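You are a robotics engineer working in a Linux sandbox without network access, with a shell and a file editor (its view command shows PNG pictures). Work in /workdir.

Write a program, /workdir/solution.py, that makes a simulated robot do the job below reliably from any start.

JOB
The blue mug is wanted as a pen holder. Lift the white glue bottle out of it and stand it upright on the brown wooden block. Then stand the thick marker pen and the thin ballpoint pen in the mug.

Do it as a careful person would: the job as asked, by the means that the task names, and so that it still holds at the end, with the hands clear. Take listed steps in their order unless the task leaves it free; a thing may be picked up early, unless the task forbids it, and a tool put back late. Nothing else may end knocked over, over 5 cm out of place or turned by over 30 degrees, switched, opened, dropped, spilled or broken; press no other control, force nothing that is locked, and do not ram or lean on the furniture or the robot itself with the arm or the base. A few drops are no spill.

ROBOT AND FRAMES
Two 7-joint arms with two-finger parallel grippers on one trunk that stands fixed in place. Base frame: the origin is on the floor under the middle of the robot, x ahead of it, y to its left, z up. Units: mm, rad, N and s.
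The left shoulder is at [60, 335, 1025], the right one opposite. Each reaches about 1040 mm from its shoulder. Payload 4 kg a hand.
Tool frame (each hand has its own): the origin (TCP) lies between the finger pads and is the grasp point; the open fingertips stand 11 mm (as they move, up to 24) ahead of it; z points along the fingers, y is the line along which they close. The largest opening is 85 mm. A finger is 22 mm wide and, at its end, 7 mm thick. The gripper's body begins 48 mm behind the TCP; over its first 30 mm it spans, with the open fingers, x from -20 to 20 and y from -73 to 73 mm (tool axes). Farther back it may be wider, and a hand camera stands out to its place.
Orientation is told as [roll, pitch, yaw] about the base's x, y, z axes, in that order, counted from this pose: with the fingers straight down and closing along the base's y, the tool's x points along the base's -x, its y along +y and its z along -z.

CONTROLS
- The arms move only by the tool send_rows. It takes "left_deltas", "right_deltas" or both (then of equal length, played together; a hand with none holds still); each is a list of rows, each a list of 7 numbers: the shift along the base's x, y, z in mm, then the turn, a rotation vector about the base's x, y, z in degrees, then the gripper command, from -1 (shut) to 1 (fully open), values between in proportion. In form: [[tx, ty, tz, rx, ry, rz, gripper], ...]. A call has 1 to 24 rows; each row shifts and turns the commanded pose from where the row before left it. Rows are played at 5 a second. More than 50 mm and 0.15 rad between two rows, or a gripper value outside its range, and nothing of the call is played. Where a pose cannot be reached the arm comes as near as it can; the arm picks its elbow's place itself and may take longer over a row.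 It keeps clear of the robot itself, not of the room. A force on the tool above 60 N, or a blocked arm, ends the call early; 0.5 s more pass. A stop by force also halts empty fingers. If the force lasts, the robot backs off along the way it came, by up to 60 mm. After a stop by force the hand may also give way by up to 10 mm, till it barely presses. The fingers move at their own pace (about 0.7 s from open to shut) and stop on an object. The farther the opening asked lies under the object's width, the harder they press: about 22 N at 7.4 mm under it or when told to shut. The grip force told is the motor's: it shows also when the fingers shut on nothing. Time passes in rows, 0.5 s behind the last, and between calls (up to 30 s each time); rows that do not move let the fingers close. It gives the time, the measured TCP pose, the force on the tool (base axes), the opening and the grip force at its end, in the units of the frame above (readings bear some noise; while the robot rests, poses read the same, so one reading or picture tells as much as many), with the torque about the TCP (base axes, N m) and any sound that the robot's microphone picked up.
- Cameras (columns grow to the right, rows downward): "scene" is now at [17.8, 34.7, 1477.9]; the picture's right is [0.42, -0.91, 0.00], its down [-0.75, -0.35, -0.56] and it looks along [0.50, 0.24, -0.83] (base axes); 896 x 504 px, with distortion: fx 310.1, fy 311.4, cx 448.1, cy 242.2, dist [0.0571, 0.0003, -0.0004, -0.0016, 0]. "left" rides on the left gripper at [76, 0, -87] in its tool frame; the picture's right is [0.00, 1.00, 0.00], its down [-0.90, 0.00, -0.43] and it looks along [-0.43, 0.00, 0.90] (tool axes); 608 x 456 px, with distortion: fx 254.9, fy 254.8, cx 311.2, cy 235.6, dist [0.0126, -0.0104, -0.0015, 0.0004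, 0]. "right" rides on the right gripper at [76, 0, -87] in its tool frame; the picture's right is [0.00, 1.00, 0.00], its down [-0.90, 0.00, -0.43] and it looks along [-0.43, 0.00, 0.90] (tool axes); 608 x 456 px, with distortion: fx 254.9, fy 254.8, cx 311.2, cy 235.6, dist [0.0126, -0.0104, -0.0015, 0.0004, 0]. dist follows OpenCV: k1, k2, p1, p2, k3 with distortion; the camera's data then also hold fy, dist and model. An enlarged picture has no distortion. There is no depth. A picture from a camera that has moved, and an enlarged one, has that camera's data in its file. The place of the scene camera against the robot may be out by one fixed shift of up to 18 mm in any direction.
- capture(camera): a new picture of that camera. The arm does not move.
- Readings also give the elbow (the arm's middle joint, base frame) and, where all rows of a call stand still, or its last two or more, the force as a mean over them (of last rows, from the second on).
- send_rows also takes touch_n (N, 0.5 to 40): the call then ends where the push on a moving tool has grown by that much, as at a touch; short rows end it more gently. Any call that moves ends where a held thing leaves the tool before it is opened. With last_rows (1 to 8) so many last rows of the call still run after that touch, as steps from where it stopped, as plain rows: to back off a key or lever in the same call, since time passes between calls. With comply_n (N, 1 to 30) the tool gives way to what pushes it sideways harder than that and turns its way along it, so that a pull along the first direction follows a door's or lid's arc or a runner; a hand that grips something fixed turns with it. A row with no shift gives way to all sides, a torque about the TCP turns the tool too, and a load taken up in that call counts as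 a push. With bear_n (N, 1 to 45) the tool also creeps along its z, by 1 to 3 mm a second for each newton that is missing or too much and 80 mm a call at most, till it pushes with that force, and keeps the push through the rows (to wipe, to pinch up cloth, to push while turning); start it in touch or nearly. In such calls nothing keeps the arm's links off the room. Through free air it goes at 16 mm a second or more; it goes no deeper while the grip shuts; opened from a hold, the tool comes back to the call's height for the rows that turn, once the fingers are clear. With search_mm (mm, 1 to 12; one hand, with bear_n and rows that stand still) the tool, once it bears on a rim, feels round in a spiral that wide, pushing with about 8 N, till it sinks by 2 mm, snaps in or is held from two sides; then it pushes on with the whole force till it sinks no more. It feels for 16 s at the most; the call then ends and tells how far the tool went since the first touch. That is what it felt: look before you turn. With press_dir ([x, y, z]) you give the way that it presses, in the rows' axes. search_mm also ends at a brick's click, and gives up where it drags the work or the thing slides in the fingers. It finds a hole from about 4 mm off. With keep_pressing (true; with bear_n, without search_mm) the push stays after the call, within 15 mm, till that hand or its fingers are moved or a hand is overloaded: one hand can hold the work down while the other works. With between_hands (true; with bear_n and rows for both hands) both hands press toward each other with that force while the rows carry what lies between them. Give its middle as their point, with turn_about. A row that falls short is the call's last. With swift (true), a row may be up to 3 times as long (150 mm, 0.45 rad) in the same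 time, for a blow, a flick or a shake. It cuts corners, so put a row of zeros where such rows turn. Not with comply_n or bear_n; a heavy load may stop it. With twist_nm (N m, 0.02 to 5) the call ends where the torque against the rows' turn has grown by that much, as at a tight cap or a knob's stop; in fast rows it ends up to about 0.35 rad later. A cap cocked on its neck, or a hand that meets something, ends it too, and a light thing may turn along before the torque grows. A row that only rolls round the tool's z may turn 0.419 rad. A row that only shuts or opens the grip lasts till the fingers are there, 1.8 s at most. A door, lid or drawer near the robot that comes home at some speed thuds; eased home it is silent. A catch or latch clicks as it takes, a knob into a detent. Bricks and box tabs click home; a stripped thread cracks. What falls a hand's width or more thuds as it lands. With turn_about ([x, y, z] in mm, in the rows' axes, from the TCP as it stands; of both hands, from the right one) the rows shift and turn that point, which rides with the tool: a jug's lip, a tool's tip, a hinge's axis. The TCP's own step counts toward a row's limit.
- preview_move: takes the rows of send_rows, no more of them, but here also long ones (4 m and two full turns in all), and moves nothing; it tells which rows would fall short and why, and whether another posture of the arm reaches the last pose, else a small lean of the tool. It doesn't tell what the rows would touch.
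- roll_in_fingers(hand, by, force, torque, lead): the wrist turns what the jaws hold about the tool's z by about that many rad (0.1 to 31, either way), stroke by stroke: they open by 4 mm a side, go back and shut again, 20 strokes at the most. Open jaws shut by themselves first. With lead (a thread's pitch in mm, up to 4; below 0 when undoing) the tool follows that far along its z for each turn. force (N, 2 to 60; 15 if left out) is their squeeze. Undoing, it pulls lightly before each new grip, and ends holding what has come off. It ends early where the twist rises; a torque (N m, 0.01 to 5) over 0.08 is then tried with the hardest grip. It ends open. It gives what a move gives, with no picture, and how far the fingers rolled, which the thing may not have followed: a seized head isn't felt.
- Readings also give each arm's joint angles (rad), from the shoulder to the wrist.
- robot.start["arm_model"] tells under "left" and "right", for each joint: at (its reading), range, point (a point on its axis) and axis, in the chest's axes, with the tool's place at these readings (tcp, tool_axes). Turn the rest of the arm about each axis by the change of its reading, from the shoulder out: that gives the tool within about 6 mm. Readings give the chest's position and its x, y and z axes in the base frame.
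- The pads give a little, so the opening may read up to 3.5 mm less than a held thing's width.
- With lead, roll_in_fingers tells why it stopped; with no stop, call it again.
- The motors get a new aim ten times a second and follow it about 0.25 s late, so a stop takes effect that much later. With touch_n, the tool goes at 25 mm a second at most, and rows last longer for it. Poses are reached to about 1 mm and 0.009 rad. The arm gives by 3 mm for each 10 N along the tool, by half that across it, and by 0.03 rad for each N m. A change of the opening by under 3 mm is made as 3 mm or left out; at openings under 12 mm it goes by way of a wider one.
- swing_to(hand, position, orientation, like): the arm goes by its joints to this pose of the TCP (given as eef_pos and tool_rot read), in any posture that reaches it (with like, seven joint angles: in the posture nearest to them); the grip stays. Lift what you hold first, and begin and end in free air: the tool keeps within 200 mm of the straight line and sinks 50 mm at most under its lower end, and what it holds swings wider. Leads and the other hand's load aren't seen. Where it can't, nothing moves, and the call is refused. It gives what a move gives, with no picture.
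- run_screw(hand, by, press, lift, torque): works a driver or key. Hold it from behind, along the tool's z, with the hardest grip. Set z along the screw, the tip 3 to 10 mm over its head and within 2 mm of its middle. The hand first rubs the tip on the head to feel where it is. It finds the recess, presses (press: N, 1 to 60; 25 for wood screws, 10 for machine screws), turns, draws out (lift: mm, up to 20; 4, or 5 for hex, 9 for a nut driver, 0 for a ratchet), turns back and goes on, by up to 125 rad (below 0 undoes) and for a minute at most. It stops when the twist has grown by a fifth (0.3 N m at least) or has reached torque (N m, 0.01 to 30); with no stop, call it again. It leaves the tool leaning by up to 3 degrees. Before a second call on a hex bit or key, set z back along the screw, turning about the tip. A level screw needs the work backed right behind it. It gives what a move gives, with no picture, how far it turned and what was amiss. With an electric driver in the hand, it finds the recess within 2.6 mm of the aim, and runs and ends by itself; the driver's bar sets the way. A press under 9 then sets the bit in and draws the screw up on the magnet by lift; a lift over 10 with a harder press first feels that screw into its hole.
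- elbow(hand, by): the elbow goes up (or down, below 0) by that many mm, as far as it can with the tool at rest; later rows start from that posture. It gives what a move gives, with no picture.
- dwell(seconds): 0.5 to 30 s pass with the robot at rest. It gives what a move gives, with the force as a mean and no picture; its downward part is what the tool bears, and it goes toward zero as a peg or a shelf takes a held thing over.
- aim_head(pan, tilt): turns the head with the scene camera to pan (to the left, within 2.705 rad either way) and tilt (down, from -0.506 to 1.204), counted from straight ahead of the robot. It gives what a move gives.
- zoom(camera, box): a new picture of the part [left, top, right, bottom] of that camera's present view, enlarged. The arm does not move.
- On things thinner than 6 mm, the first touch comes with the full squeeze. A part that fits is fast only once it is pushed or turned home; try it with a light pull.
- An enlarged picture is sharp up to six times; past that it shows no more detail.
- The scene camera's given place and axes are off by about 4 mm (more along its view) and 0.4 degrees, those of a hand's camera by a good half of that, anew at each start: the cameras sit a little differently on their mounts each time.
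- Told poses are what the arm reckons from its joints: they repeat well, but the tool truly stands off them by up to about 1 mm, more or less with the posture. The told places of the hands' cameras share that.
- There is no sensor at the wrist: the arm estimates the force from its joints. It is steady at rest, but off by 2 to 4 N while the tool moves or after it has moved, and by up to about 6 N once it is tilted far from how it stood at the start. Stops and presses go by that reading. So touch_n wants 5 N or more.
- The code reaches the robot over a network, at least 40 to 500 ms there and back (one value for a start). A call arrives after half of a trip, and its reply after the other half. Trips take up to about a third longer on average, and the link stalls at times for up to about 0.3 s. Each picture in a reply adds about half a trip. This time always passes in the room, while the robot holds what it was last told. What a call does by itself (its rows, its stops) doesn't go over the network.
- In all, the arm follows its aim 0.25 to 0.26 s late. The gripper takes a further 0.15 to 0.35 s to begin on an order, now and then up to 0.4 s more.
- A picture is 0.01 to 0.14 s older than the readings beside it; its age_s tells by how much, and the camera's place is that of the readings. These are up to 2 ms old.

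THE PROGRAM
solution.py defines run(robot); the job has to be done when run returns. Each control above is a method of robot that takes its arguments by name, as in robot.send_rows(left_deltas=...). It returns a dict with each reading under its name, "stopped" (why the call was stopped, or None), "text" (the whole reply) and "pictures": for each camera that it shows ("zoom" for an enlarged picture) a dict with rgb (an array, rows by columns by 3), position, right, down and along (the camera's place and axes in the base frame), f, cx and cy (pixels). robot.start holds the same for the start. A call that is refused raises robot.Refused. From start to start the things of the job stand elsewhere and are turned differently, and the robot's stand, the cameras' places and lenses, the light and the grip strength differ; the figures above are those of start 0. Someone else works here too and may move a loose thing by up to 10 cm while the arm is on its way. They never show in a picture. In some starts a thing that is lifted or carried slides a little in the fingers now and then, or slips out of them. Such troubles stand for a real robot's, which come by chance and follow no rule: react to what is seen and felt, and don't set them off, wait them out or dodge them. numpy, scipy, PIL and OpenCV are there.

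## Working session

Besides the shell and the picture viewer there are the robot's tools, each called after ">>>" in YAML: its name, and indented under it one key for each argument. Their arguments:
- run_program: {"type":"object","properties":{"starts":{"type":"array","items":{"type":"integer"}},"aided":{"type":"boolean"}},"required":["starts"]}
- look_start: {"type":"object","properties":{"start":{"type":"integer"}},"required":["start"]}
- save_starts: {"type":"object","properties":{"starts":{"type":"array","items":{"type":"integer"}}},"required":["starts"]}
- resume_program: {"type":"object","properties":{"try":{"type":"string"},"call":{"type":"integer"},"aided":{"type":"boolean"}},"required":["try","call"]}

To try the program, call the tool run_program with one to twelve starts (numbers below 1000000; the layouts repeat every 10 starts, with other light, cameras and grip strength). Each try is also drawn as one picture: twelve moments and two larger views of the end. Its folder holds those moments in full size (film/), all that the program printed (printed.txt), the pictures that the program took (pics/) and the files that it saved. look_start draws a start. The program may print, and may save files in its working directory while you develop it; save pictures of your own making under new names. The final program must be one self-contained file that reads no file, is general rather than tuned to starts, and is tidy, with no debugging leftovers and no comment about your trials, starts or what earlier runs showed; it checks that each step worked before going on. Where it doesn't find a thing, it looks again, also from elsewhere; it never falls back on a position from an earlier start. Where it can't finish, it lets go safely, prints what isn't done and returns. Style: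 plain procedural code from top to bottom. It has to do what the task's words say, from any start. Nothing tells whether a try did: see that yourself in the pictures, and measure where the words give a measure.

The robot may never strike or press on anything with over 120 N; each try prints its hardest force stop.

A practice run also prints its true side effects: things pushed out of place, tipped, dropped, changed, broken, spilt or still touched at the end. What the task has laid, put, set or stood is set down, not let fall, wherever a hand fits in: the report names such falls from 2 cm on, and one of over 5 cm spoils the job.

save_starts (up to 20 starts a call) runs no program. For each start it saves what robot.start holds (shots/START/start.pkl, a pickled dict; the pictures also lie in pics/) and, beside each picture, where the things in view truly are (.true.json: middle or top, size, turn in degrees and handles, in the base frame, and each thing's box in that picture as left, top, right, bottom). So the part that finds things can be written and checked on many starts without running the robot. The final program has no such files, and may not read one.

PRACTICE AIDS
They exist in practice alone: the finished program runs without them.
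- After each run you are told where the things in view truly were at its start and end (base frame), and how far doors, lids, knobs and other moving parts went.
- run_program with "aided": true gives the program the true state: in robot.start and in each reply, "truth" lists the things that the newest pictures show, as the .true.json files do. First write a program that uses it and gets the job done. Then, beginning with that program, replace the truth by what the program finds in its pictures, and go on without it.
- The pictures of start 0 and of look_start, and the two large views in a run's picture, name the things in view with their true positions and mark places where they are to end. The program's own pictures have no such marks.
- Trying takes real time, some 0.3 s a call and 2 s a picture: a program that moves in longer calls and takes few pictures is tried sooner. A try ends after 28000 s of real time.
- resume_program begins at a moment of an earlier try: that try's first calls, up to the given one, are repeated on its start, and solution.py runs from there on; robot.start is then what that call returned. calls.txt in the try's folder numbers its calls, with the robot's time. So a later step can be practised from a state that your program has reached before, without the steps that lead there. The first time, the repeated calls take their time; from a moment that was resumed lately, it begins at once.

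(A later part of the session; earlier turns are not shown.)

```bash
cd /workdir; cat dev/p2_vision.py
```

```text
# ---------------------------------------------------------------- pictures

def camera_pose(picture):
    axes = np.column_stack([picture[key] for key in ("right", "down", "along")])
    return frame(picture["position"], Rotation.from_matrix(axes).as_matrix())


def project(view, points):
    """Pixels and depths of points."""
    local = within(view.eye, points)
    depth = np.maximum(local[..., 2:], 1.0)
    return local[..., :2] * view.f / depth + view.centre, depth[..., 0]


def sample(view, image, points):
    """An image's values where points appear in a view; 0 outside of it."""
    pixels = np.rint(project(view, points)[0]).astype(int)
    inside = np.all((pixels >= 0) & (pixels < image.shape[1::-1]), axis=-1)
    values = np.zeros(inside.shape + image.shape[2:], image.dtype)
    values[inside] = image[pixels[inside][:, 1], pixels[inside][:, 0]]
    return values


def outline(pixels):
    """The convex outline of some pixels, in sixteenths of a pixel."""
    return cv2.convexHull(np.rint(np.clip(pixels, -2e4, 2e4) * 16).astype(np.int32))


def robot_mask(w, view):
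    """Where the robot's arms and hands show in a view."""
    mask = np.zeros(view.tone.shape[:2], np.uint8)
    ball = turned((-45, 35), (0, 60), (45, 35), sides=8)
    for hand in HANDS:
        tool = tool_frame(w, hand)
        parts = [carry(tool, corners) for corners, _ in hand_parts(w.read[hand + "_grip_width"])]
        if hand != view.camera:
            joints = [w.arms[hand].shoulder, np.array(w.read[hand + "_elbow"]), on_axis(tool, -w.arms[hand].hand)]
            parts += [np.vstack([ball + a, ball + b]) for a, b in zip(joints, joints[1:])]
        for corners in parts[:5] if hand == view.camera else parts:
            pixels, depth = project(view, corners)
            if depth.min() > 5:
                rim = 1.0 if hand == view.camera else 5.0
                cv2.fillConvexPoly(mask, outline(pixels), 1, shift=4)
                cv2.polylines(mask, [outline(pixels)], True, 1, int(1 + 2 * rim * view.f / depth.mean()), shift=4)
    return mask > 0


def bench_points(w, view):
    """Where each pixel's line of sight meets the plane of the bench."""
    pixels = np.dstack(np.indices(view.tone.shape[:2])[::-1])
    rays = np.dstack([(pixels - view.centre) / view.f, np.ones(pixels.shape[:2])]) @ view.eye[:3, :3].T
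    return view.eye[:3, 3] + rays * (w.table - view.eye[2, 3]) / np.minimum(rays[..., 2:], -0.01)


def ramp(value, threshold, width):
    return np.clip((value - threshold) / width, -1, 1)


def classify(w, view):
    """Rates each pixel from -1 to 1 for each colour, by how it differs from the bench's wood."""
    camera = w.cameras[view.camera]
    view.eye = view.told @ camera.error
    view.free = ~robot_mask(w, view)
    red, blue, light = np.moveaxis(view.tone - camera.wood, 2, 0)
    wood = -ramp(np.hypot(red, blue), 0.07, 0.02)
    bare = light[(wood > 0) & view.free]
    light = light - (np.median(bare) if bare.size > 0.1 * light.size else 0)
    teal = np.minimum(ramp(-red, 0.17, 0.07), -ramp(blue, 0.3, 0.07))
    paler = ramp(blue - red + 0.15 * np.clip(light, 0, 0.3), 0.085, 0.04)
    grey = np.minimum.reduce([paler, -ramp(blue, 0.3, 0.07), -ramp(-red, 0.2, 0.05)])
    black = np.maximum(np.minimum(grey, ramp(-light, 0.25, 0.2)),
                       np.minimum(ramp(-light, 1.0, 0.2), -ramp(np.hypot(red, blue), 0.3, 0.07)))
    view.dull = np.dstack([np.minimum(grey, ramp(light, -0.3, 0.2)), black, np.maximum(grey, black), teal])
    if w.backdrop:
        # A dull colour tells nothing where the background has it too.
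        telling = sample(w.backdrop, w.backdrop.telling, bench_points(w, view))
        view.dull = np.where(telling, view.dull, np.minimum(view.dull, CHANCE))
    white, black, grey, teal = np.moveaxis(view.dull, 2, 0)
    purple = np.minimum(ramp(blue, 0.35, 0.15), ramp(red, 0.05, 0.08))
    view.colours = {
        "wood": wood, "teal": teal, "white": white, "black": black, "purple": purple, "any": np.zeros_like(wood),
        "blue": np.minimum(ramp(blue, 0.33, 0.15), ramp(-red, 0.1, 0.1)),
        "brown": np.minimum(ramp(red - blue, 0.15, 0.06), ramp(red, 0.065, 0.03)),
        "label": np.maximum(grey, purple),
        "teal or black": np.maximum(teal, black),
    }


def take_view(w, name, points=None):
    """A picture of one camera, enlarged to the given points if there are any."""
    camera = w.cameras[name]
    carrier = np.eye(4) if name == "scene" else tool_frame(w, name)
    limits = np.tile(camera.size, 2)
    window = limits * [0, 0, 1, 1]
    if points is not None:
        camera.eye = carrier @ camera.mount @ camera.error
        pixels = project(camera, points)[0]
        wanted = np.clip(np.r_[pixels.min(0), pixels.max(0)], 0, limits)
        if np.all(wanted[2:] - wanted[:2] > 40):
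            window = wanted
    picture = w.robot.zoom(camera=name, box=[int(edge) for edge in window])["pictures"]["zoom"]
    logs = np.log(cv2.GaussianBlur(picture["rgb"].astype(np.float32), (0, 0), 0.8) + 8)
    tone = np.dstack([logs[..., 0] - logs[..., 1], logs[..., 2] - logs[..., 1], logs.mean(2)])
    view = SimpleNamespace(camera=name, told=camera_pose(picture), tone=tone, f=picture["f"],
                           centre=np.array([picture["cx"], picture["cy"]]))
    camera.mount = np.linalg.inv(carrier) @ view.told
    classify(w, view)
    return view


# ---------------------------------------------------------------- fitting shapes to pictures

def paint(view, name, pose):
    """Draws a thing: part i as 1 + i, a band round it as 1 + i + the number of parts.

    Gives the drawing and the slice of the view that it covers."""
    projected = [project(view, carry(pose, corners)) for _, corners in PARTS[name]]
    depths = [depth.mean() for _, depth in projected]
    if min(depth.min() for _, depth in projected) < 15:
        return np.zeros((0, 0), np.uint8), np.s_[:0, :0]
    band = int(1 + 7 * view.f / np.mean(depths))
    pixels = np.vstack([pixels for pixels, _ in projected])
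    size = view.free.shape[::-1]
    low = np.clip(pixels.min(0) - band, 0, size).astype(int)
    high = np.clip(pixels.max(0) + band, 0, size).astype(int)
    drawing = np.zeros((high - low)[::-1], np.uint8)
    if drawing.size:
        outlines = [(int(i), outline(projected[i][0] - low)) for i in np.argsort(depths)[::-1]]
        for i, shape in outlines:
            cv2.polylines(drawing, [shape], True, 1 + i + len(outlines), band, shift=4)
        for i, shape in outlines:
            cv2.fillConvexPoly(drawing, shape, 1 + i, shift=4)
    return drawing, np.s_[low[1]:high[1], low[0]:high[0]]


def keep_backdrop(w, view):
    """Notes from a view where each dull colour stands out from what is behind the things."""
    view.telling = (cv2.dilate(view.dull, np.ones((5, 5), np.uint8)) <= CHANCE) | ~view.free[..., None]
    for name, pose in w.poses.items():
        drawing, window = paint(view, name, pose)
        view.telling[window][drawing > 0] = True
    w.backdrop = view


def evidence_for(w, name, views):
    """Per view: what each pixel scores under each number of a thing's drawing, and how much it counts.

    A pixel counts by its mm^2 but at most 1, so that coarse views count less. It does not count
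    where the robot or a taller thing covers it, or another thing accounts for it."""
    spot = carry(w.poses[name], middle(name)[None])[0] if name in w.poses else ZONE_MIDDLE
    flat = name == "block" or name in w.poses and abs(w.poses[name][2, 2]) < 0.01
    evidence = []
    for view in views:
        taken = np.zeros(view.free.shape, np.uint8)
        for other in w.poses.keys() - {name}:
            drawing, window = paint(view, other, w.poses[other])
            hides = other == "mug" and flat or other == "bottle" and name != "mug"
            for i, (colour, _) in enumerate(PARTS[other]):
                taken[window] |= (drawing == 1 + i) & (hides or view.colours[colour][window] > 0)
        area = np.float32(min(np.linalg.norm(spot - view.eye[:3, 3]) / view.f, 1) ** 2)
        counts = area * (view.free & (cv2.dilate(taken, np.ones((3, 3), np.uint8)) == 0))
        inside = [WEIGHT.get(colour, 1) * (view.colours[colour] - CHANCE) * counts for colour, _ in PARTS[name]]
        scores = np.stack([np.zeros_like(inside[0])] + inside + [-np.maximum(score, 0) for score in inside])
        evidence.append((view, scores, counts, area))
    return evidence


def agreement(evidence, name, pose):
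    """How much better than by chance the pictures agree with a thing in this pose, in mm^2."""
    total = 0.0
    for view, scores, _, _ in evidence:
        drawing, window = paint(view, name, pose)
        total += np.take_along_axis(scores[(slice(None),) + window], drawing[None], 0).sum()
    return total


def judge(evidence, name, pose):
    """A pose with how much of the thing shows (1: one whole view), how well that matches, and both in one."""
    visible, whole = 1.0, 1.0
    weights = np.array([0] + [WEIGHT.get(colour, 1) for colour, _ in PARTS[name]] + [0] * len(PARTS[name]))
    for view, _, counts, area in evidence:
        drawing, window = paint(view, name, pose)
        visible += (weights[drawing] * counts[window]).sum()
        whole = max(whole, area * weights[drawing].sum())
    score = agreement(evidence, name, pose)
    shown = visible / whole if visible > 1 else 0
    return SimpleNamespace(pose=pose, shown=shown, match=CHANCE + score / visible, merit=score / whole)


def refine(evidence, name, pose_of, start, steps=(4, 2, 1, 0.5)):
    """Climbs from `start` to the numbers whose pose agrees best with the pictures."""
    best = np.array(start, float)
    top = agreement(evidence, name, pose_of(best))
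    for step in steps:
        for _ in range(10):
            before = top
            for move in np.eye(len(best)) * step:
                for numbers in (best + move, best - move):
                    score = agreement(evidence, name, pose_of(numbers))
                    if score > top:
                        best, top = numbers, score
                        break
            if top == before:
                break
    return judge(evidence, name, pose_of(best))


def refine_along(evidence, name, pose, pivot, shifts, turns, **options):
    """Refines a pose by shifts along some directions and turns about some axes through a pivot."""
    shifts, turns = np.reshape(shifts, (-1, 3)), np.reshape(turns, (-1, 3))

    def pose_of(numbers):
        return frame(numbers[:len(shifts)] @ shifts) @ turned_about(pivot, numbers[len(shifts):] @ turns / 60) @ pose

    return refine(evidence, name, pose_of, np.zeros(len(shifts) + len(turns)), **options)


# ---------------------------------------------------------------- finding the things

def support(w, name, places):
    """The height of what a thing rests on at these (x, y): bench, block or the mug's floor."""
    places = np.asarray(places)[..., :2]
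    points = np.concatenate([places, np.full(places.shape[:-1] + (1,), w.table)], -1)
    height = points[..., 2].copy()
    if name in LENGTH and "block" in w.poses:
        height += BLOCK_HEIGHT * np.all(np.abs(within(w.poses["block"], points)[..., :2]) < (57, 32), axis=-1)
    if name == "bottle" and "mug" in w.poses:
        height += MUG_FLOOR * (np.linalg.norm(places - w.poses["mug"][:2, 3], axis=-1) < 25)
    return height


def resting_pose(w, name, lying, numbers):
    """The pose(s) of a thing at rest, from (x, y) of its key part and its turn as an arc at 60 mm."""
    numbers = np.asarray(numbers, float)
    turn = Rotation.from_rotvec(numbers[..., 2:] / 60 * UP).as_matrix()
    height = support(w, name, numbers) + (LYING_HEIGHT[name] if lying else middle(name)[2])
    if lying:
        turn = turn @ np.array([[0, 0, 1], [1, 0, 0], [0, 1, 0]])
    return frame(np.concatenate([numbers[..., :2], height[..., None]], -1) - turn @ middle(name), turn)


def leaning_pose(w, name, flipped, numbers):
    """The pose of a pen in the mug, from (x, y) of its foot and of where it passes the rim."""
    room = MUG_BORE - LYING_HEIGHT[name] + 1
    low, high = (spot * min(1.0, room / max(np.linalg.norm(spot), 1e-6)) for spot in np.reshape(numbers, (2, 2)))
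    axis = unit(np.r_[high - low, MUG_HEIGHT - MUG_FLOOR - LYING_HEIGHT[name] / 2])
    foot = w.poses["mug"][:3, 3] + np.r_[low, MUG_FLOOR + LYING_HEIGHT[name] * np.hypot(*axis[:2])]
    if flipped:
        foot, axis = foot + LENGTH[name] * axis, -axis
    side = unit(np.cross([0, 1, 0], axis))
    return frame(foot, np.column_stack([side, np.cross(axis, side), axis]))


def zone_grid(step):
    xs, ys = np.arange(*ZONE_X, step), np.arange(*ZONE_Y, step)
    return np.stack(np.meshgrid(xs, ys, indexing="ij"), -1).astype(float)


def votes_for(evidence, number, points):
    """What points score, in all views together, under one number of a drawing."""
    return sum(sample(view, scores[number], points) / area for view, scores, _, area in evidence)


def resting_guesses(w, evidence, name, lying, count):
    """The likeliest places of a thing at rest anywhere in the zone, as (votes, numbers)."""
    places = zone_grid(3 if name == "ballpoint" else 6).reshape(-1, 2)
    height = support(w, name, places) + (LYING_HEIGHT[name] if lying else middle(name)[2])
    votes = votes_for(evidence, 1 + KEY_PART[name], np.c_[places, height])
    places = places[votes > max(0, 0.3 * votes.max())]
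    if not len(places):
        return []
    arcs = np.linspace(0, 120 * np.pi, 36 if lying else 8, endpoint=False)
    numbers = np.c_[np.repeat(places, len(arcs), 0), np.tile(arcs, len(places))]
    poses = resting_pose(w, name, lying, numbers)
    votes = np.zeros(len(numbers))
    for i, (_, corners) in enumerate(PARTS[name]):
        centre, half = corners.mean(0), np.ptp(corners, axis=0) / 2
        probes = {1 + i: centre + 0.6 * np.diag(half)[np.argmax(half)] * [[-1], [0], [1]]}
        if name in PENS:
            probes[1 + i + len(PARTS[name])] = centre + [[half[0] + 8, 0, 0], [-half[0] - 8, 0, 0]]
        for number, points in probes.items():
            votes += votes_for(evidence, number, carry(poses, points)).sum(1)
    guesses = []
    while len(guesses) < count and votes.max() > 0:
        best = numbers[np.argmax(votes)]
        guesses.append((votes.max(), best))
        alike = np.cos((numbers[:, 2] - best[2]) / 60) > 0.5
        votes[alike & (np.linalg.norm(numbers[:, :2] - best[:2], axis=1) < 40)] = 0
    return guesses


def resting_fits(w, evidence, name):
    fits = []
    for lying in {"mug": [False], "block": [False], "bottle": [False, True]}.get(name, [True]):
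        for _, guess in resting_guesses(w, evidence, name, lying, 3):
            fits.append(refine(evidence, name, lambda numbers: resting_pose(w, name, lying, numbers), guess, COARSE))
    return [settle(evidence, name, fit.pose) for fit in fits] if name == "mug" else fits


def best_turn(evidence, name, pose, pivot, axis):
    """The best of a thing's poses all round an axis."""
    turns = [turned_about(pivot, angle * axis) @ pose for angle in np.arange(0, 2 * np.pi, np.pi / 12)]
    return max(turns, key=lambda option: agreement(evidence, name, option))


def leaning_fits(w, evidence, name):
    spots = [np.zeros(2)] + list(turned((0, 24), sides=6)[:, :2])
    starts = [np.r_[low, high] for low in spots for high in turned((0, 28), sides=14)[:, :2]]
    fits = []
    for flipped in (False, True):
        def pose_of(numbers):
            return leaning_pose(w, name, flipped, numbers)
        rough = [judge(evidence, name, pose_of(start)) for start in starts]
        ranks = np.argsort([-fit.merit - fit.shown for fit in rough])  # a near miss before a hidden pose
        fits += [refine(evidence, name, pose_of, starts[i]) for i in ranks[:3]]
    return fits


def convincing(fit):
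    return fit.merit > 0.04 and fit.shown > 0.25


def settle(evidence, name, pose):
    """Refines the pose of a thing at rest by sliding and turning it on what it rests on."""
    if name in ("mug", "bottle") and pose[2, 2] > 0.99:
        pose = best_turn(evidence, name, pose, pose[:3, 3], pose[:3, 2])
    return refine_along(evidence, name, pose, carry(pose, middle(name)[None])[0], np.eye(3)[:2], UP)


def likeliest(name, expected, fits):
    """The best fit, given that a thing is more likely to be near where it is expected."""
    return max(fits, key=lambda fit: fit.merit - min(0.008 * displacement(name, expected, fit.pose), 0.25))


def find(w, name, views):
    """Searches the pictures for a thing that is not in a hand, and notes its pose if it shows."""
    evidence = evidence_for(w, name, views)
    fits = [judge(evidence, name, w.poses[name]), settle(evidence, name, w.poses[name])] if name in w.poses else []
    if not (fits and fits[1].match > 0.6 and fits[1].shown > 1 and is_level(fits[1].pose)):
        fits += resting_fits(w, evidence, name)
        if name in PENS and "mug" in w.poses:
            fits += leaning_fits(w, evidence, name)
    if not fits:
        return False
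    if name in w.poses:
        # Only a strong likeness may move a thing far, or from a place that does not show empty.
        reach = 70 if fits[0].merit > -0.05 else 160
        fits = [fit for fit in fits if displacement(name, w.poses[name], fit.pose) < reach or fit.merit > 0.55]
    best = max(fits, key=lambda fit: fit.merit)
    if name in LENGTH and best.shown > 1.5 and best.match < 0.5:
        askew = refine_along(evidence, name, best.pose, on_axis(best.pose, LENGTH[name] / 2), np.eye(3), np.eye(3))
        if askew.match > best.match + 0.2:
            fits.append(askew)
    best = likeliest(name, w.poses.get(name, best.pose), fits)
    found = convincing(best) and (name in w.poses or best.merit > 0.15)
    if found:
        w.poses[name] = best.pose
    return found


def find_held(w, views):
    """Finds how the held thing sits in the fingers, if it has plainly slid or swung between them."""
    name, tool = w.held.name, tool_frame(w, w.held.hand)
    evidence = evidence_for(w, name, views)
    pads, axes = on_axis(tool, 15), tool[:3, :3].T
    pose = w.poses[name]
    if name == "bottle":
        pose = best_turn(evidence, name, pose, pose[:3, 3], pose[:3, 2])
    fits = [judge(evidence, name, pose), refine_along(evidence, name, pose, pads, axes, axes[1])]
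    if fits[0].match < CHANCE:
        fits.append(refine_along(evidence, name, best_turn(evidence, name, pose, pads, axes[1]), pads, axes, axes[1]))
    best = likeliest(name, pose, fits)
    if convincing(best) and best.match > fits[0].match + 0.08:
        pose = best.pose
    w.poses[name], w.held.grip = pose, np.linalg.inv(tool) @ pose


def in_mug(w, name, pose):
    """Whether a thing in this pose reaches well down into the mug."""
    if "mug" not in w.poses:
        return False
    ends = within(w.poses["mug"], carry(pose, np.array([[0, 0, 0], [0, 0, LENGTH[name]]], float)))
    foot, top = ends[np.argsort(ends[:, 2])]
    return np.hypot(*foot[:2]) < MUG_BORE and foot[2] < 0.6 * MUG_HEIGHT and top[2] > 0.9 * MUG_HEIGHT


def is_level(pose):
    """Whether a thing stands upright or lies flat."""
    return abs(pose[2, 2]) > 0.9999 or abs(pose[2, 2]) < 0.01


def align_cameras(w, views, names):
    """Corrects the cameras' mounts and the bench's height, so that all views agree on these things.

    What earlier pictures told is kept as w.belief: its numbers, and a matrix of their weights."""
    centres = [carry(w.poses[name], middle(name)[None])[0] - w.table * UP for name in names]
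    rays = []
    for i, name in enumerate(names):
        for evidence in evidence_for(w, name, views):
            view = evidence[0]
            fit = refine_along([evidence], name, w.poses[name], centres[i], view.eye[:3, :2].T, [], steps=COARSE)
            centre = carry(fit.pose, middle(name)[None])
            if fit.match > 0.4 and fit.shown > 0.6 and sample(view, view.free, centre)[0]:
                ray = within(view.eye, centre[0])
                rays.append((i, view, unit(ray) / (1 + ray[2] / view.f)))

    def unpack(numbers):
        errors = numbers[:18].reshape(3, 6)
        mounts = frame(errors[:, :3], Rotation.from_rotvec(errors[:, 3:], degrees=True).as_matrix())
        return dict(zip(CAMERAS, mounts)), np.c_[numbers[19:].reshape(-1, 2), np.full(len(names), numbers[18])]

    def misses(numbers):
        errors, shifts = unpack(numbers)
        off = [np.cross(within(view.told @ errors[view.camera], centres[i] + shifts[i]), ray) for i, view, ray in rays]
        return np.concatenate([weights @ (numbers[:19] - believed), numbers[19:] / 50] + off)

    believed, weights = w.belief
    found = least_squares(misses, np.r_[believed, np.zeros(2 * len(names))], loss="soft_l1", f_scale=2)
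    spread = np.linalg.inv(found.jac.T @ found.jac)[:19, :19]
    w.belief = found.x[:19], np.linalg.cholesky(np.linalg.inv(spread)).T
    errors, shifts = unpack(found.x)
    slides = dict(zip(names, shifts[:, :2]))
    for name in w.poses:
        w.poses[name] = frame(np.r_[slides.get(name, (0, 0)), found.x[18] - w.table]) @ w.poses[name]
    w.table = found.x[18]
    for view in views:
        w.cameras[view.camera].error = errors[view.camera]
        classify(w, view)


def note_bench_height(w, height):
    """Adds a felt height of the bench, good to a millimetre, to what is believed."""
    believed, weights = w.belief
    both = np.vstack([weights, np.eye(19)[18]])
    w.belief = np.linalg.lstsq(both, np.r_[weights @ believed, height], rcond=None)[0], both


def find_bench(w, views):
    """Finds the mug, and by it the bench's height and the colour of the wood in each camera."""
    evidence = evidence_for(w, "mug", views)
    options = []
    for w.table in np.arange(550.0, 1000.0, 12.0):
        for _, guess in resting_guesses(w, evidence, "mug", False, 1):
            options.append(judge(evidence, "mug", resting_pose(w, "mug", False, guess)))
    if not options:
        return False
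    pose = max(options, key=lambda fit: fit.merit).pose
    fit = refine_along(evidence, "mug", pose, pose[:3, 3], np.eye(3), UP, steps=COARSE)
    if fit.match < 0.1:
        return False
    w.poses["mug"], w.table = fit.pose, fit.pose[2, 3]
    around = fit.pose[:3, 3] + turned(*[(0, radius) for radius in range(70, 200, 10)], sides=60)
    for view in views:
        tones = sample(view, view.tone, around)[sample(view, view.free, around)]
        if len(tones) > 50:
            w.cameras[view.camera].wood = np.median(tones, axis=0)
        classify(w, view)
    doubts = [10, 10, 10, 0.35, 0.35, 0.35] + [2.5, 2.5, 3.5, 0.25, 0.25, 0.25] * 2 + [50]
    w.belief = np.r_[np.zeros(18), w.table], np.diag(1 / np.array(doubts))
    align_cameras(w, views, ["mug"])
    del w.poses["mug"]
    return find(w, "mug", views)


def map_clutter(w, views):
    """Notes where the bench begins and how far each spot of it is from anything that covers the wood."""
    step = 5
    places = zone_grid(step)
    points = np.dstack([places, np.full(places.shape[:2], w.table)])
    bare = np.any([sample(view, (view.colours["wood"] > 0) & view.free, points) for view in views], axis=0)
    bare = cv2.morphologyEx(bare.astype(np.uint8), cv2.MORPH_OPEN, np.ones((3, 3), np.uint8)) > 0
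    w.front = places[np.argmax(bare.mean(1) > 0.5 * bare.mean(1).max()), 0, 0]
    covered = ~bare & (places[..., 0] > w.front + 2 * step)
    for name, pose in w.poses.items():
        covered &= gap_to(name, pose, points) > 30
    covered = cv2.morphologyEx(covered.astype(np.uint8), cv2.MORPH_OPEN, np.ones((7, 7), np.uint8))
    w.clutter = step * (cv2.distanceTransform(1 - covered, cv2.DIST_L2, 3)
                        - cv2.distanceTransform(covered, cv2.DIST_L2, 3))
```

```bash
cd /workdir; cat dev/log.py; cat dev/sh.sh; cat dev/pt7.py; cat dev/rp.py; bash dev/sh.sh 036_start381 55 175 | cut -c1-230
```

```text
# ======== DEV LOGGING (not part of the final program)
import time as _time, pickle as _pickle, builtins as _b
def print(*a,**k):
    with open('log.txt','a') as f: _b.print(*a,file=f)
    if str(a[0]).startswith(('Done','Not','The ','real')): _b.print(*a)
np.set_printoptions(precision=1, suppress=True, linewidth=200)
_NM={'mug':'mug','bottle':'glue bottle','block':'burnishing block','marker':'marker pen','ballpoint':'ballpoint pen'}
_D=SimpleNamespace(n=0,truth={},rgb={},t0=_time.time(),fits={})
class _R:
    def __init__(s,r): s.r=r; s.start=r.start; s.Refused=r.Refused
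    def __getattr__(s,k):
        f=getattr(s.r,k)
        def g(**kw):
            try: r=f(**kw)
            except s.Refused as e:
                print('   REFUSED',k,str(e)[:300]); raise
            if k=='zoom':
                _D.rgb[kw['camera']]=r['pictures']['zoom']
                _D.truth.update({t['name']:t for t in r.get('truth') or []})
            elif k=='send_rows':
                h='left' if 'left_deltas' in kw else 'right'; w=_D.w; old=w.read; w.read=r; p=tool_pose(w,h); w.read=old
                ex={a:b for a,b in r.items() if a not in('text','truth','pictures','t','chest position','chest axes','head pan, tilt','stopped') and not a.startswith(('left_','right_','left joints','right joints','stopped')) and b is not None}
                print(f"   t{r['t']:.0f} {h[0]} n{len(kw[h+'_deltas'])} {p.round(0).astype(int).tolist()} w{r[h+'_grip_width']} F{r[h+'_ft_force']} q{np.round(r[h+'_joint angles'],1).tolist()}",('STOP '+r['stopped'][:75]) if r['stopped'] else '',str(ex)[:200] if ex else '')
            elif k in('elbow','swing_to'): print('   SWING',k,kw['hand'],np.round(r[kw['hand']+'_joint angles'],1).tolist(),r['stopped'])
            elif k=='preview_move' and 'every row is in reach' not in r['text']: print('   PREVIEW',r['text'][:300].replace('\n',' '))
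            return r
        return g
_set_up=set_up
def set_up(robot):
    _D.w=_set_up(_R(robot)); return _D.w
def _overlay(w,view):
    im=_D.rgb[view.camera]['rgb'][...,::-1].copy(); im[~view.free]=im[~view.free]//4*3+np.uint8([0,0,50])
    for n,p in w.poses.items():
        for _,c in PARTS[n]:
            px,d=project(view,carry(p,c))
            if d.min()>15: cv2.polylines(im,[outline(px)],True,(0,255,0),1,cv2.LINE_AA,shift=4)
    return cv2.resize(im,(int(im.shape[1]*456/im.shape[0]),456))
_look=look
def look(w,whole=110):
    _D.truth={}; t0=_time.process_time()
    before=dict(poses=dict(w.poses),held=w.held and dict(vars(w.held)),belief=w.belief,table=w.table,cameras={k:dict(vars(v)) for k,v in w.cameras.items()})
    seen=_look(w,whole); _D.n+=1; s=''
    for n in PARTS:
        if n not in w.poses: s+=f' {n[:3]}:NONE'; continue
        p=w.poses[n]; fit=judge(evidence_for(w,n,w.views),n,p); c=on_axis(p,LENGTH[n]/2) if n in LENGTH else p[:3,3]
        s+=f" | {n[:3]}{'' if n in seen else ' held' if w.held and w.held.name==n else ' UNSEEN'} m{fit.match:.2f} s{fit.shown:.1f}"
        old=before['poses'].get(n)
        if old is None or displacement(n,old,p)>6: s+=f" @{c.round().astype(int).tolist()} y{bearing(p[:3,2] if n in PENS else p[:3,0]):.0f} e{np.degrees(np.arcsin(np.clip(p[2,2],-1,1))):.0f}"
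        t=_D.truth.get(_NM[n])
        if t:
            if n=='mug': c=carry(p,np.array([[19.,0,47]]))[0]
            if n=='block': c=c+11*UP
            s+=f" d{(c-t['centre']).round().astype(int).tolist()}".replace(', ',',')
    print(f"LOOK{_D.n} tb{w.table:.1f} cpu{_time.process_time()-t0:.1f}",s)
    if w.held: print('   grip foot',on_axis(w.held.grip,w.held.foot),'top',on_axis(w.held.grip,LENGTH[w.held.name]-w.held.foot),'axis',(w.held.grip[:3,2]*57.3))
    cv2.imwrite(f'look{_D.n:02d}.jpg',np.hstack([_overlay(w,v) for v in w.views]),[1,80])
    _pickle.dump(dict(before=before,after=dict(w.poses),read={k:v for k,v in w.read.items() if k!='pictures'},arms=w.arms,truth=_D.truth,whole=whole,
        pics={k:dict(v,rgb=cv2.imencode('.png',v['rgb'])[1]) for k,v in _D.rgb.items()}),open(f'look{_D.n:02d}.pkl','wb'))
    return seen
_fb=find_bench
def find_bench(w,views):
    r=_fb(w,views); print('BENCH',r,w.table)
    _pickle.dump(dict(before=dict(poses={},held=None,belief=None,table=0,cameras={k:dict(vars(v),error=np.eye(4),wood=np.float32([0.03,-0.12,5])) for k,v in w.cameras.items()}),read={k:v for k,v in w.read.items() if k!='pictures'},arms=w.arms,truth=_D.truth,
        pics={k:dict(v,rgb=cv2.imencode('.png',v['rgb'])[1]) for k,v in _D.rgb.items()}),open(f'look00.pkl','wb'))
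    return r
_close_in=close_in
def close_in(w,needed,planner):
    def pl(previous):
        t0=_time.process_time()
        for o in planner(previous):
            print(f"  plan {o.hand} cost{o.cost:.2f} goal{o.goal.round().astype(int).tolist()}",getattr(o,'key',''),getattr(o,'numbers',''),f'cpu{_time.process_time()-t0:.1f}'); yield o
    print('CLOSE_IN',needed,w.held and w.held.name)
    r=_close_in(w,needed,pl)
    if r is None: print('  NO PLAN')
    return r
_run=run
def run(robot):
    _run(robot); print('real',round(_time.time()-_D.t0),'cpu',round(_time.process_time()))
#!/bin/bash
# usage: sh.sh dir from to  (line range)
sed -n "$2,$3p" runs/$1/log.txt | sed -e 's/, /,/g' -e 's/stopped in row \([0-9]*\) ([a-z]* hand): the force on the tool changed.*/touch \1/' -e 's/ F\[[^]]*\]//' -e 's/ cpu[0-9.]*//' -e 's/ | /|/g' | grep -v 'grip foot' | cut -c1-230
exec(open('dev/rp.py').read())
w,d=load('runs/029_start131/look15.pkl'); w.missed=[]; look(w); map_clutter(w,w.views); cl,fr=w.clutter,w.front
print('front',fr); 
for x in range(500,900,40): print(x,[int(off_clutter(w,np.array([x,y,0.]))) for y in range(-320,400,40)])
w,d=load('runs/029_start131/look18.pkl'); w.missed=[]; w.poses=d['after']; w.clutter,w.front=cl,fr
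for p in placings(w,w.held,None,None)[:12]: print(f'{p.cost:.1f} {p.risk:.1f}',p.goal,p.numbers)
import pickle,glob,time,sys,json,copy
exec(open('dev/clean.py').read())
np.set_printoptions(precision=1,suppress=True,linewidth=220)
NM={'mug':'mug','bottle':'glue bottle','block':'burnishing block','marker':'marker pen','ballpoint':'ballpoint pen'}
def load(f):
    d=pickle.load(open(f,'rb'))
    for p in d['pics'].values(): p['rgb']=cv2.imdecode(p['rgb'],1)
    b=d['before']
    w=SimpleNamespace(backdrop=None,read=d['read'],arms=d['arms'],poses=dict(b['poses']),held=b['held'] and SimpleNamespace(**b['held']),belief=b['belief'],table=b['table'],
        cameras={k:SimpleNamespace(**v) for k,v in b['cameras'].items()})
    w.robot=SimpleNamespace(zoom=lambda camera,box:{'pictures':{'zoom':d['pics'][camera]}})
    return w,d
def true_pose(w,n,t):
    tb,w.table=w.table,765.; c=np.array(t['centre'][:2]); a=np.radians(t['yaw'])
    if n=='mug': c=c-18*np.array([np.cos(a),np.sin(a)])
    p=resting_pose(w,n,n in PENS,[*c,a*60]); w.table=tb
    if n in PENS: p[:2,3]+=c-on_axis(p,LENGTH[n]/2)[:2]
    return p
def overlay(w,d,view):
    im=d['pics'][view.camera]['rgb'][...,::-1].copy(); im[~view.free]=im[~view.free]//4*3+np.uint8([0,0,50])
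    for n,p in w.poses.items():
        for _,c in PARTS[n]:
            px,dd=project(view,carry(p,c))
            if dd.min()>15: cv2.polylines(im,[outline(px)],True,(0,255,0),1,cv2.LINE_AA,shift=4)
    return cv2.resize(im,(int(im.shape[1]*456/im.shape[0]),456))
def report(w,d,seen):
    s=''
    for n in PARTS:
        if n not in w.poses: s+=f' | {n[:3]} NONE'; continue
        p=w.poses[n]; fit=judge(evidence_for(w,n,w.views),n,p); c=on_axis(p,LENGTH[n]/2) if n in LENGTH else p[:3,3]
        s+=f" | {n[:3]}{'' if n in seen else ' held' if w.held and w.held.name==n else ' UNSEEN'} m{fit.match:.2f} s{fit.shown:.1f}"
        t=d['truth'].get(NM[n])
        if t:
            if n=='mug': c=carry(p,np.array([[18.,0,47]]))[0]
            if n=='block': c=c+11*UP
            s+=f" d{(c-t['centre']).round().astype(int).tolist()}".replace(', ',',')
    return f'tb{w.table:.1f}'+s
   t114 l n21 [625,199,905,-153,0,-36] w38.4 q[0.6,0.6,0.2,1.8,0.8,0.6,1.5]  
LOOK9 tb763.9 |mug m0.90 s2.2|bot m0.82 s1.3|blo m0.88 s1.0|mar m0.68 s1.9|bal m0.71 s2.1
  plan left cost1.59 goal[624,197,791,-153,0,-36] ('left',1,36,0,20) 
   t120 l n8 [624,197,835,-153,0,-36] w38.4 q[0.7,0.7,0.3,1.8,0.9,0.4,1.4]  
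LOOK10 tb763.8 |mug m0.90 s1.4|bot m0.82 s1.3|blo m0.90 s0.9|mar m0.68 s1.8|bal m0.69 s1.6
  plan left cost1.60 goal[624,198,791,-153,0,-36] ('left',1,36,0,20) 
   t123 l n1 [624,198,836,-153,0,-36] w38.4 q[0.7,0.7,0.3,1.8,0.9,0.4,1.3]  
   t125 l n9 [624,198,803,-153,0,-36] w38.4 q[0.7,0.8,0.4,1.8,1.0,0.3,1.3]  
   t130 l n24 [624,197,790,-153,0,-36] w38.9 q[0.8,0.8,0.4,1.8,1.0,0.3,1.2] STOP touch 18
   t131 l n2 [624,198,792,-153,0,-36] w38.4 q[0.8,0.8,0.4,1.8,1.0,0.3,1.2]  
   t132 l n1 [624,198,792,-153,0,-36] w20.4 q[0.8,0.8,0.4,1.8,1.0,0.3,1.2]  
   t134 l n4 [625,199,817,-153,0,-36] w20.4 q[0.7,0.8,0.4,1.8,0.9,0.3,1.3]  
LOOK11 tb765.1 |mug m0.90 s1.3|bot m0.82 s1.3|blo m0.90 s0.9|mar held m0.75 s1.1 @[677,227,798] y-153 e1|bal m0.69 s1.6
CLOSE_IN {'mug'} marker
  plan left cost1.27 goal[827,127,901,-15,-2,43]  [ 0.5 -2.3  9.1  0.8  1.5 -0.8]
   t142 l n24 [706,163,902,-90,-1,10] w20.4 q[0.1,1.0,-0.2,0.7,-0.0,1.4,1.4]  
   t147 l n24 [835,130,1016,-24,-2,39] w20.4 q[0.2,0.8,-0.0,1.0,-0.3,0.7,0.4]  
   t148 l n3 [845,127,1016,-15,-2,43] w19.9 q[0.3,0.8,0.1,1.1,-0.2,0.6,0.2]  
LOOK12 tb765.1 |mug m0.91 s1.6|bot m0.76 s2.3|blo m0.87 s1.6|mar held m0.67 s2.0 @[851,125,953] y-2 e80|bal m0.74 s1.3
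  plan left cost0.56 goal[827,124,902,-15,-2,44]  [ 0.5 -2.3  9.1  0.8  1.5 -0.8]
   t152 l n1 [846,123,1016,-15,-2,44] w19.9 q[0.3,0.8,0.1,1.1,-0.2,0.5,0.2]  
   t157 l n24 [828,123,922,-15,-3,44] w19.9 q[0.3,0.8,0.0,1.3,-0.3,0.3,0.2]  
   t158 l n2 [829,124,914,-15,-2,44] w19.9 q[0.3,0.8,0.0,1.3,-0.2,0.2,0.2]  
   t162 l n13 [827,124,902,-15,-2,44] w19.9 q[0.3,0.9,0.0,1.3,-0.2,0.2,0.2]  
LOOK13 tb765.1 |mug m0.91 s1.5|bot m0.73 s1.7|blo m0.86 s1.6|mar held m0.60 s0.9 @[834,122,839] y-2 e81|bal m0.71 s1.4
   t165 l n1 [826,124,902,-15,-2,44] w30.0 q[0.3,0.9,0.0,1.3,-0.2,0.2,0.2]  
   t167 l n10 [806,130,953,-15,-2,44] w30.5 q[0.3,0.7,0.0,1.4,-0.2,0.3,0.2]  
   t171 l n14 [479,340,1079,-50,0,55] w30.0 q[-1.4,0.3,-0.8,2.0,-0.9,1.0,2.0]  
   t173 l n1 [480,340,1080,-50,0,55] w85.1 q[-1.4,0.3,-0.8,2.0,-0.9,1.0,2.0]  
   SWING elbow left [-1.1,0.2,-0.5,2.0,-1.0,1.1,2.0] None
LOOK14 tb765.1 |mug m0.90 s2.5|bot m0.77 s2.0|blo m0.88 s1.3|mar m0.61 s1.6 @[839,121,840] y-10 e76|bal m0.69 s2.4
CLOSE_IN {'ballpoint'} None
  plan left cost1.91 goal[718,17,792,91,0,-36] ('left',-1,36,0,20) 
   t186 l n24 [684,46,964,80,0,-29] w29.1 q[0.2,1.0,0.0,0.6,-0.5,1.5,-1.6]  
   t187 l n2 [718,16,963,91,0,-36] w29.1 q[0.2,1.0,-0.0,0.7,-0.6,1.4,-1.7]  
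LOOK15 tb765.0 |mug m0.87 s1.8|bot m0.77 s2.2|blo m0.87 s1.4|mar m0.36 s0.8|bal m0.70 s2.3
  plan left cost1.95 goal[719,16,792,90,0,-36] ('left',-1,36,0,20) 
   t197 l n14 [719,16,838,90,0,-36] w29.1 q[0.2,1.1,-0.0,0.8,-0.6,1.1,-1.5]  
LOOK16 tb765.0 |mug m0.84 s0.3|bot m0.74 s1.6|blo m0.85 s1.7|mar m0.62 s0.4|bal m0.68 s2.2
  plan left cost1.98 goal[719,17,792,90,0,-36] ('left',-1,36,0,20) 
   t201 l n1 [719,16,837,90,0,-36] w29.1 q[0.2,1.1,-0.0,0.8,-0.6,1.1,-1.5]  
   t204 l n9 [719,18,805,90,0,-36] w29.1 q[0.2,1.2,-0.1,0.8,-0.6,1.1,-1.5]  
   t208 l n24 [719,18,791,90,0,-36] w29.1 q[0.2,1.2,-0.1,0.8,-0.6,1.1,-1.5] STOP touch 19
   t209 l n2 [719,16,794,90,0,-36] w29.1 q[0.2,1.2,-0.1,0.8,-0.7,1.1,-1.4]  
   t211 l n1 [719,16,792,90,0,-36] w0.0 q[0.2,1.2,-0.1,0.8,-0.7,1.1,-1.4]  
   t212 l n1 [719,16,792,90,0,-36] w28.8 q[0.2,1.2,-0.1,0.8,-0.7,1.1,-1.4]  
   t214 l n6 [720,18,837,90,0,-36] w28.8 q[0.2,1.1,-0.0,0.8,-0.6,1.1,-1.5]  
   t220 l n24 [544,250,1014,-12,0,30] w28.8 q[-0.0,0.2,-0.2,1.9,0.0,0.5,0.0]  
   t223 l n7 [480,341,1080,-50,0,55] w28.8 q[-1.2,0.2,-0.6,2.0,-1.0,1.1,2.0]  
   t225 l n1 [480,341,1080,-50,0,55] w85.1 q[-1.2,0.2,-0.6,2.0,-1.0,1.1,2.0]  
   SWING elbow left [-1.2,0.2,-0.6,2.0,-1.0,1.1,2.0] None
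LOOK17 tb765.0 |mug m0.90 s2.4|bot m0.78 s2.0|blo m0.88 s1.3|mar m0.61 s1.6|bal m0.74 s2.5 @[771,3,769] y-89 e0
CLOSE_IN {'ballpoint'} None
  plan right cost8.14 goal[771,-50,792,-104,0,-30] ('right',1,30,-15,20) 
   t237 r n24 [687,-92,1013,-87,0,-21] w32.5 q[0.4,0.9,0.6,0.6,-0.8,1.7,-1.6]  
   t239 r n3 [740,-56,1011,-104,0,-30] w32.5 q[0.3,1.0,0.6,0.6,-1.0,1.5,-1.8]  
LOOK18 tb765.6 |mug m0.82 s2.3|bot m0.77 s1.7|blo m0.89 s0.9|mar m0.61 s1.2|bal m0.73 s2.1
  plan right cost8.18 goal[770,-49,793,-104,0,-30] ('right',1,30,-15,20) 
   t252 r n18 [770,-51,839,-105,0,-30] w32.5 q[0.4,1.2,0.6,0.7,-1.1,1.2,-1.6]  
LOOK19 tb765.9 |mug m0.91 s2.2|bot m0.63 s2.0|blo m0.81 s0.9|mar m0.60 s1.0|bal m0.58 s2.5
  plan right cost8.08 goal[770,-48,793,-105,0,-30] ('right',1,30,-15,20) 
   t257 r n1 [770,-48,839,-105,0,-30] w32.5 q[0.4,1.2,0.6,0.7,-1.1,1.2,-1.7]  
   t259 r n9 [770,-48,805,-105,0,-30] w32.5 q[0.4,1.2,0.5,0.8,-1.1,1.2,-1.6]  
   t264 r n24 [769,-49,791,-105,0,-30] w32.8 q[0.4,1.2,0.5,0.8,-1.1,1.2,-1.6] STOP touch 22
   t265 r n2 [770,-47,794,-105,0,-30] w32.5 q[0.4,1.2,0.5,0.8,-1.1,1.2,-1.6]  
   t268 r n1 [770,-47,794,-105,0,-30] w9.2 q[0.4,1.2,0.5,0.8,-1.1,1.2,-1.6]  
   t269 r n5 [766,-62,818,-105,0,-30] w9.2 q[0.3,1.2,0.5,0.8,-1.1,1.2,-1.6]  
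LOOK20 tb765.8 |mug m0.91 s1.4|bot m0.63 s2.0|blo m0.85 s1.0|mar m0.60 s1.0|bal held m0.68 s1.6 @[779,-13,793] y-105 e2
CLOSE_IN {'mug'} ballpoint
  plan right cost4.28 goal[801,101,892,-3,2,54]  [-33.    1.9   5.3  -5.7 -16.9   6.9]
   t275 r n24 [766,-63,890,-105,0,-30] w0.0 q[0.3,1.1,0.5,0.7,-1.0,1.3,-1.7] STOP stopped in row 5 (right hand): the held thing left the tool; the commanded  
The ballpoint has left the fingers.
  NO PLAN
   t281 r n24 [555,-267,1030,9,0,33] w0.0 q[0.5,0.1,0.5,2.0,-0.2,0.5,0.3]  
   t283 r n7 [480,-341,1080,50,0,55] w0.0 q[-0.3,0.2,0.4,2.0,-1.1,1.3,2.1]  
   t285 r n1 [480,-341,1080,50,0,55] w85.1 q[-0.3,0.2,0.4,2.0,-1.1,1.3,2.1]  
   SWING elbow right [-0.3,0.2,0.4,2.0,-1.1,1.3,2.1] None
LOOK21 tb765.8 |mug m0.89 s2.5|bot m0.76 s1.9|blo m0.87 s1.3|mar m0.63 s1.6 @[837,122,840] y-9 e71|bal m0.67 s2.2 @[768,-38,770] y-75 e0
CLOSE_IN {'ballpoint'} None
  plan left cost3.03 goal[752,15,793,120,0,-36] ('left',-1,36,15,20) 
   t299 l n24 [684,77,1013,91,0,-20] w32.5 q[0.2,0.9,0.0,0.6,-0.4,1.5,-1.8]  
   t300 l n5 [752,15,1014,120,0,-36] w32.5 q[0.3,0.8,0.0,0.9,-0.6,1.0,-2.1]  
LOOK22 tb765.7 |mug m0.88 s1.7|bot m0.79 s1.7|blo m0.86 s1.5|mar m0.72 s1.5|bal m0.74 s2.2
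  plan left cost3.04 goal[753,11,793,120,0,-36] ('left',-1,36,15,20) 
   t312 l n19 [752,12,836,120,0,-36] w32.5 q[0.2,1.0,-0.1,1.1,-0.7,0.7,-1.9]  
LOOK23 tb765.7 |mug m0.89 s1.1|bot m0.80 s1.3|blo m0.86 s1.2|mar m0.59 s0.3|bal m0.74 s2.0
  plan left cost2.92 goal[754,11,793,120,0,-36] ('left',-1,36,15,20) 
   t316 l n1 [754,11,838,120,0,-36] w32.5 q[0.2,1.0,-0.1,1.1,-0.7,0.7,-1.9]  
   t318 l n9 [754,11,805,120,0,-36] w32.5 q[0.2,1.1,-0.1,1.1,-0.7,0.6,-1.8]  
   t323 l n24 [754,12,790,120,0,-36] w32.5 q[0.2,1.1,-0.1,1.1,-0.7,0.6,-1.8] STOP touch 21
   t324 l n2 [754,10,793,120,0,-36] w32.5 q[0.2,1.1,-0.1,1.1,-0.7,0.6,-1.8]  
   t325 l n1 [753,10,793,119,0,-36] w10.1 q[0.2,1.1,-0.1,1.1,-0.7,0.6,-1.8]  
   t328 l n7 [739,37,818,120,0,-36] w9.2 q[0.2,1.0,-0.1,1.2,-0.7,0.6,-1.8]  
LOOK24 tb765.7 |mug m0.92 s1.3|bot m0.81 s1.3 @[872,-74,875] y114 e90|blo m0.89 s1.0 @[873,-73,766] y-25 e90|mar m0.70 s0.7|bal held m0.65 s1.3 @[765,-8,793] y-60 e-1
CLOSE_IN {'mug'} ballpoint
  plan left cost4.80 goal[797,116,893,-52,3,49]  [-35.4   2.6   4.1 -11.6 -12.8   7.1]
   t337 l n24 [687,104,883,65,1,5] w9.2 q[0.4,1.0,0.2,0.7,-0.1,1.4,-1.5]  
   t343 l n24 [787,94,1016,-9,2,34] w8.7 q[0.4,0.8,-0.0,1.0,0.2,0.8,-0.3]  
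   t346 l n14 [798,107,1045,-52,3,49] w8.7 q[-0.3,0.9,-0.8,1.1,0.0,0.6,0.8]  
LOOK25 tb765.7 |mug m0.90 s1.4|bot m0.77 s1.8|blo m0.87 s1.2|mar m0.59 s1.0|bal held m0.57 s1.5 @[811,94,986] y89 e-86
  plan left cost3.55 goal[798,116,897,-52,3,48]  [-35.4   2.6   4.1 -11.6 -12.8   7.1]
   t352 l n5 [798,107,1003,-52,2,48] w8.7 q[-0.3,0.9,-0.8,1.1,0.0,0.6,0.8]  
LOOK26 tb765.7 |mug m0.91 s1.4|bot m0.78 s1.9|blo m0.86 s1.2|mar m0.61 s1.0|bal held m0.58 s1.2 @[811,94,944] y98 e-85
  plan left cost3.43 goal[797,117,897,-52,3,48]  [-35.4   2.6   4.1 -11.6 -12.8   7.1]
   t356 l n1 [797,108,1004,-52,3,48] w8.7 q[-0.3,0.9,-0.8,1.1,0.0,0.6,0.8]  
   t362 l n24 [797,114,909,-52,2,48] w8.7 q[-0.3,1.0,-0.8,1.2,0.1,0.4,0.9]  
   t365 l n13 [798,118,898,-52,3,48] w8.7 q[-0.3,1.1,-0.8,1.3,0.1,0.4,0.9]  
LOOK27 tb765.7 |mug m0.91 s1.4|bot m0.76 s1.7|blo m0.88 s1.3|mar m0.60 s1.1|bal held m0.59 s0.4 @[810,105,839] y93 e-85
   t369 l n1 [798,118,898,-52,3,48] w21.3 q[-0.3,1.1,-0.8,1.3,0.1,0.4,0.9]  
   t372 l n10 [782,135,949,-52,3,48] w21.3 q[-0.4,1.0,-0.8,1.3,0.0,0.5,0.9]  
   t376 l n14 [480,340,1079,-50,0,55] w21.3 q[-1.6,0.4,-1.3,2.0,-0.7,0.8,1.7]  
   t377 l n1 [481,340,1079,-50,0,55] w85.1 q[-1.6,0.4,-1.2,2.0,-0.7,0.8,1.7]  
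   SWING elbow left [-1.3,0.3,-0.8,2.0,-0.9,1.0,2.0] None
```

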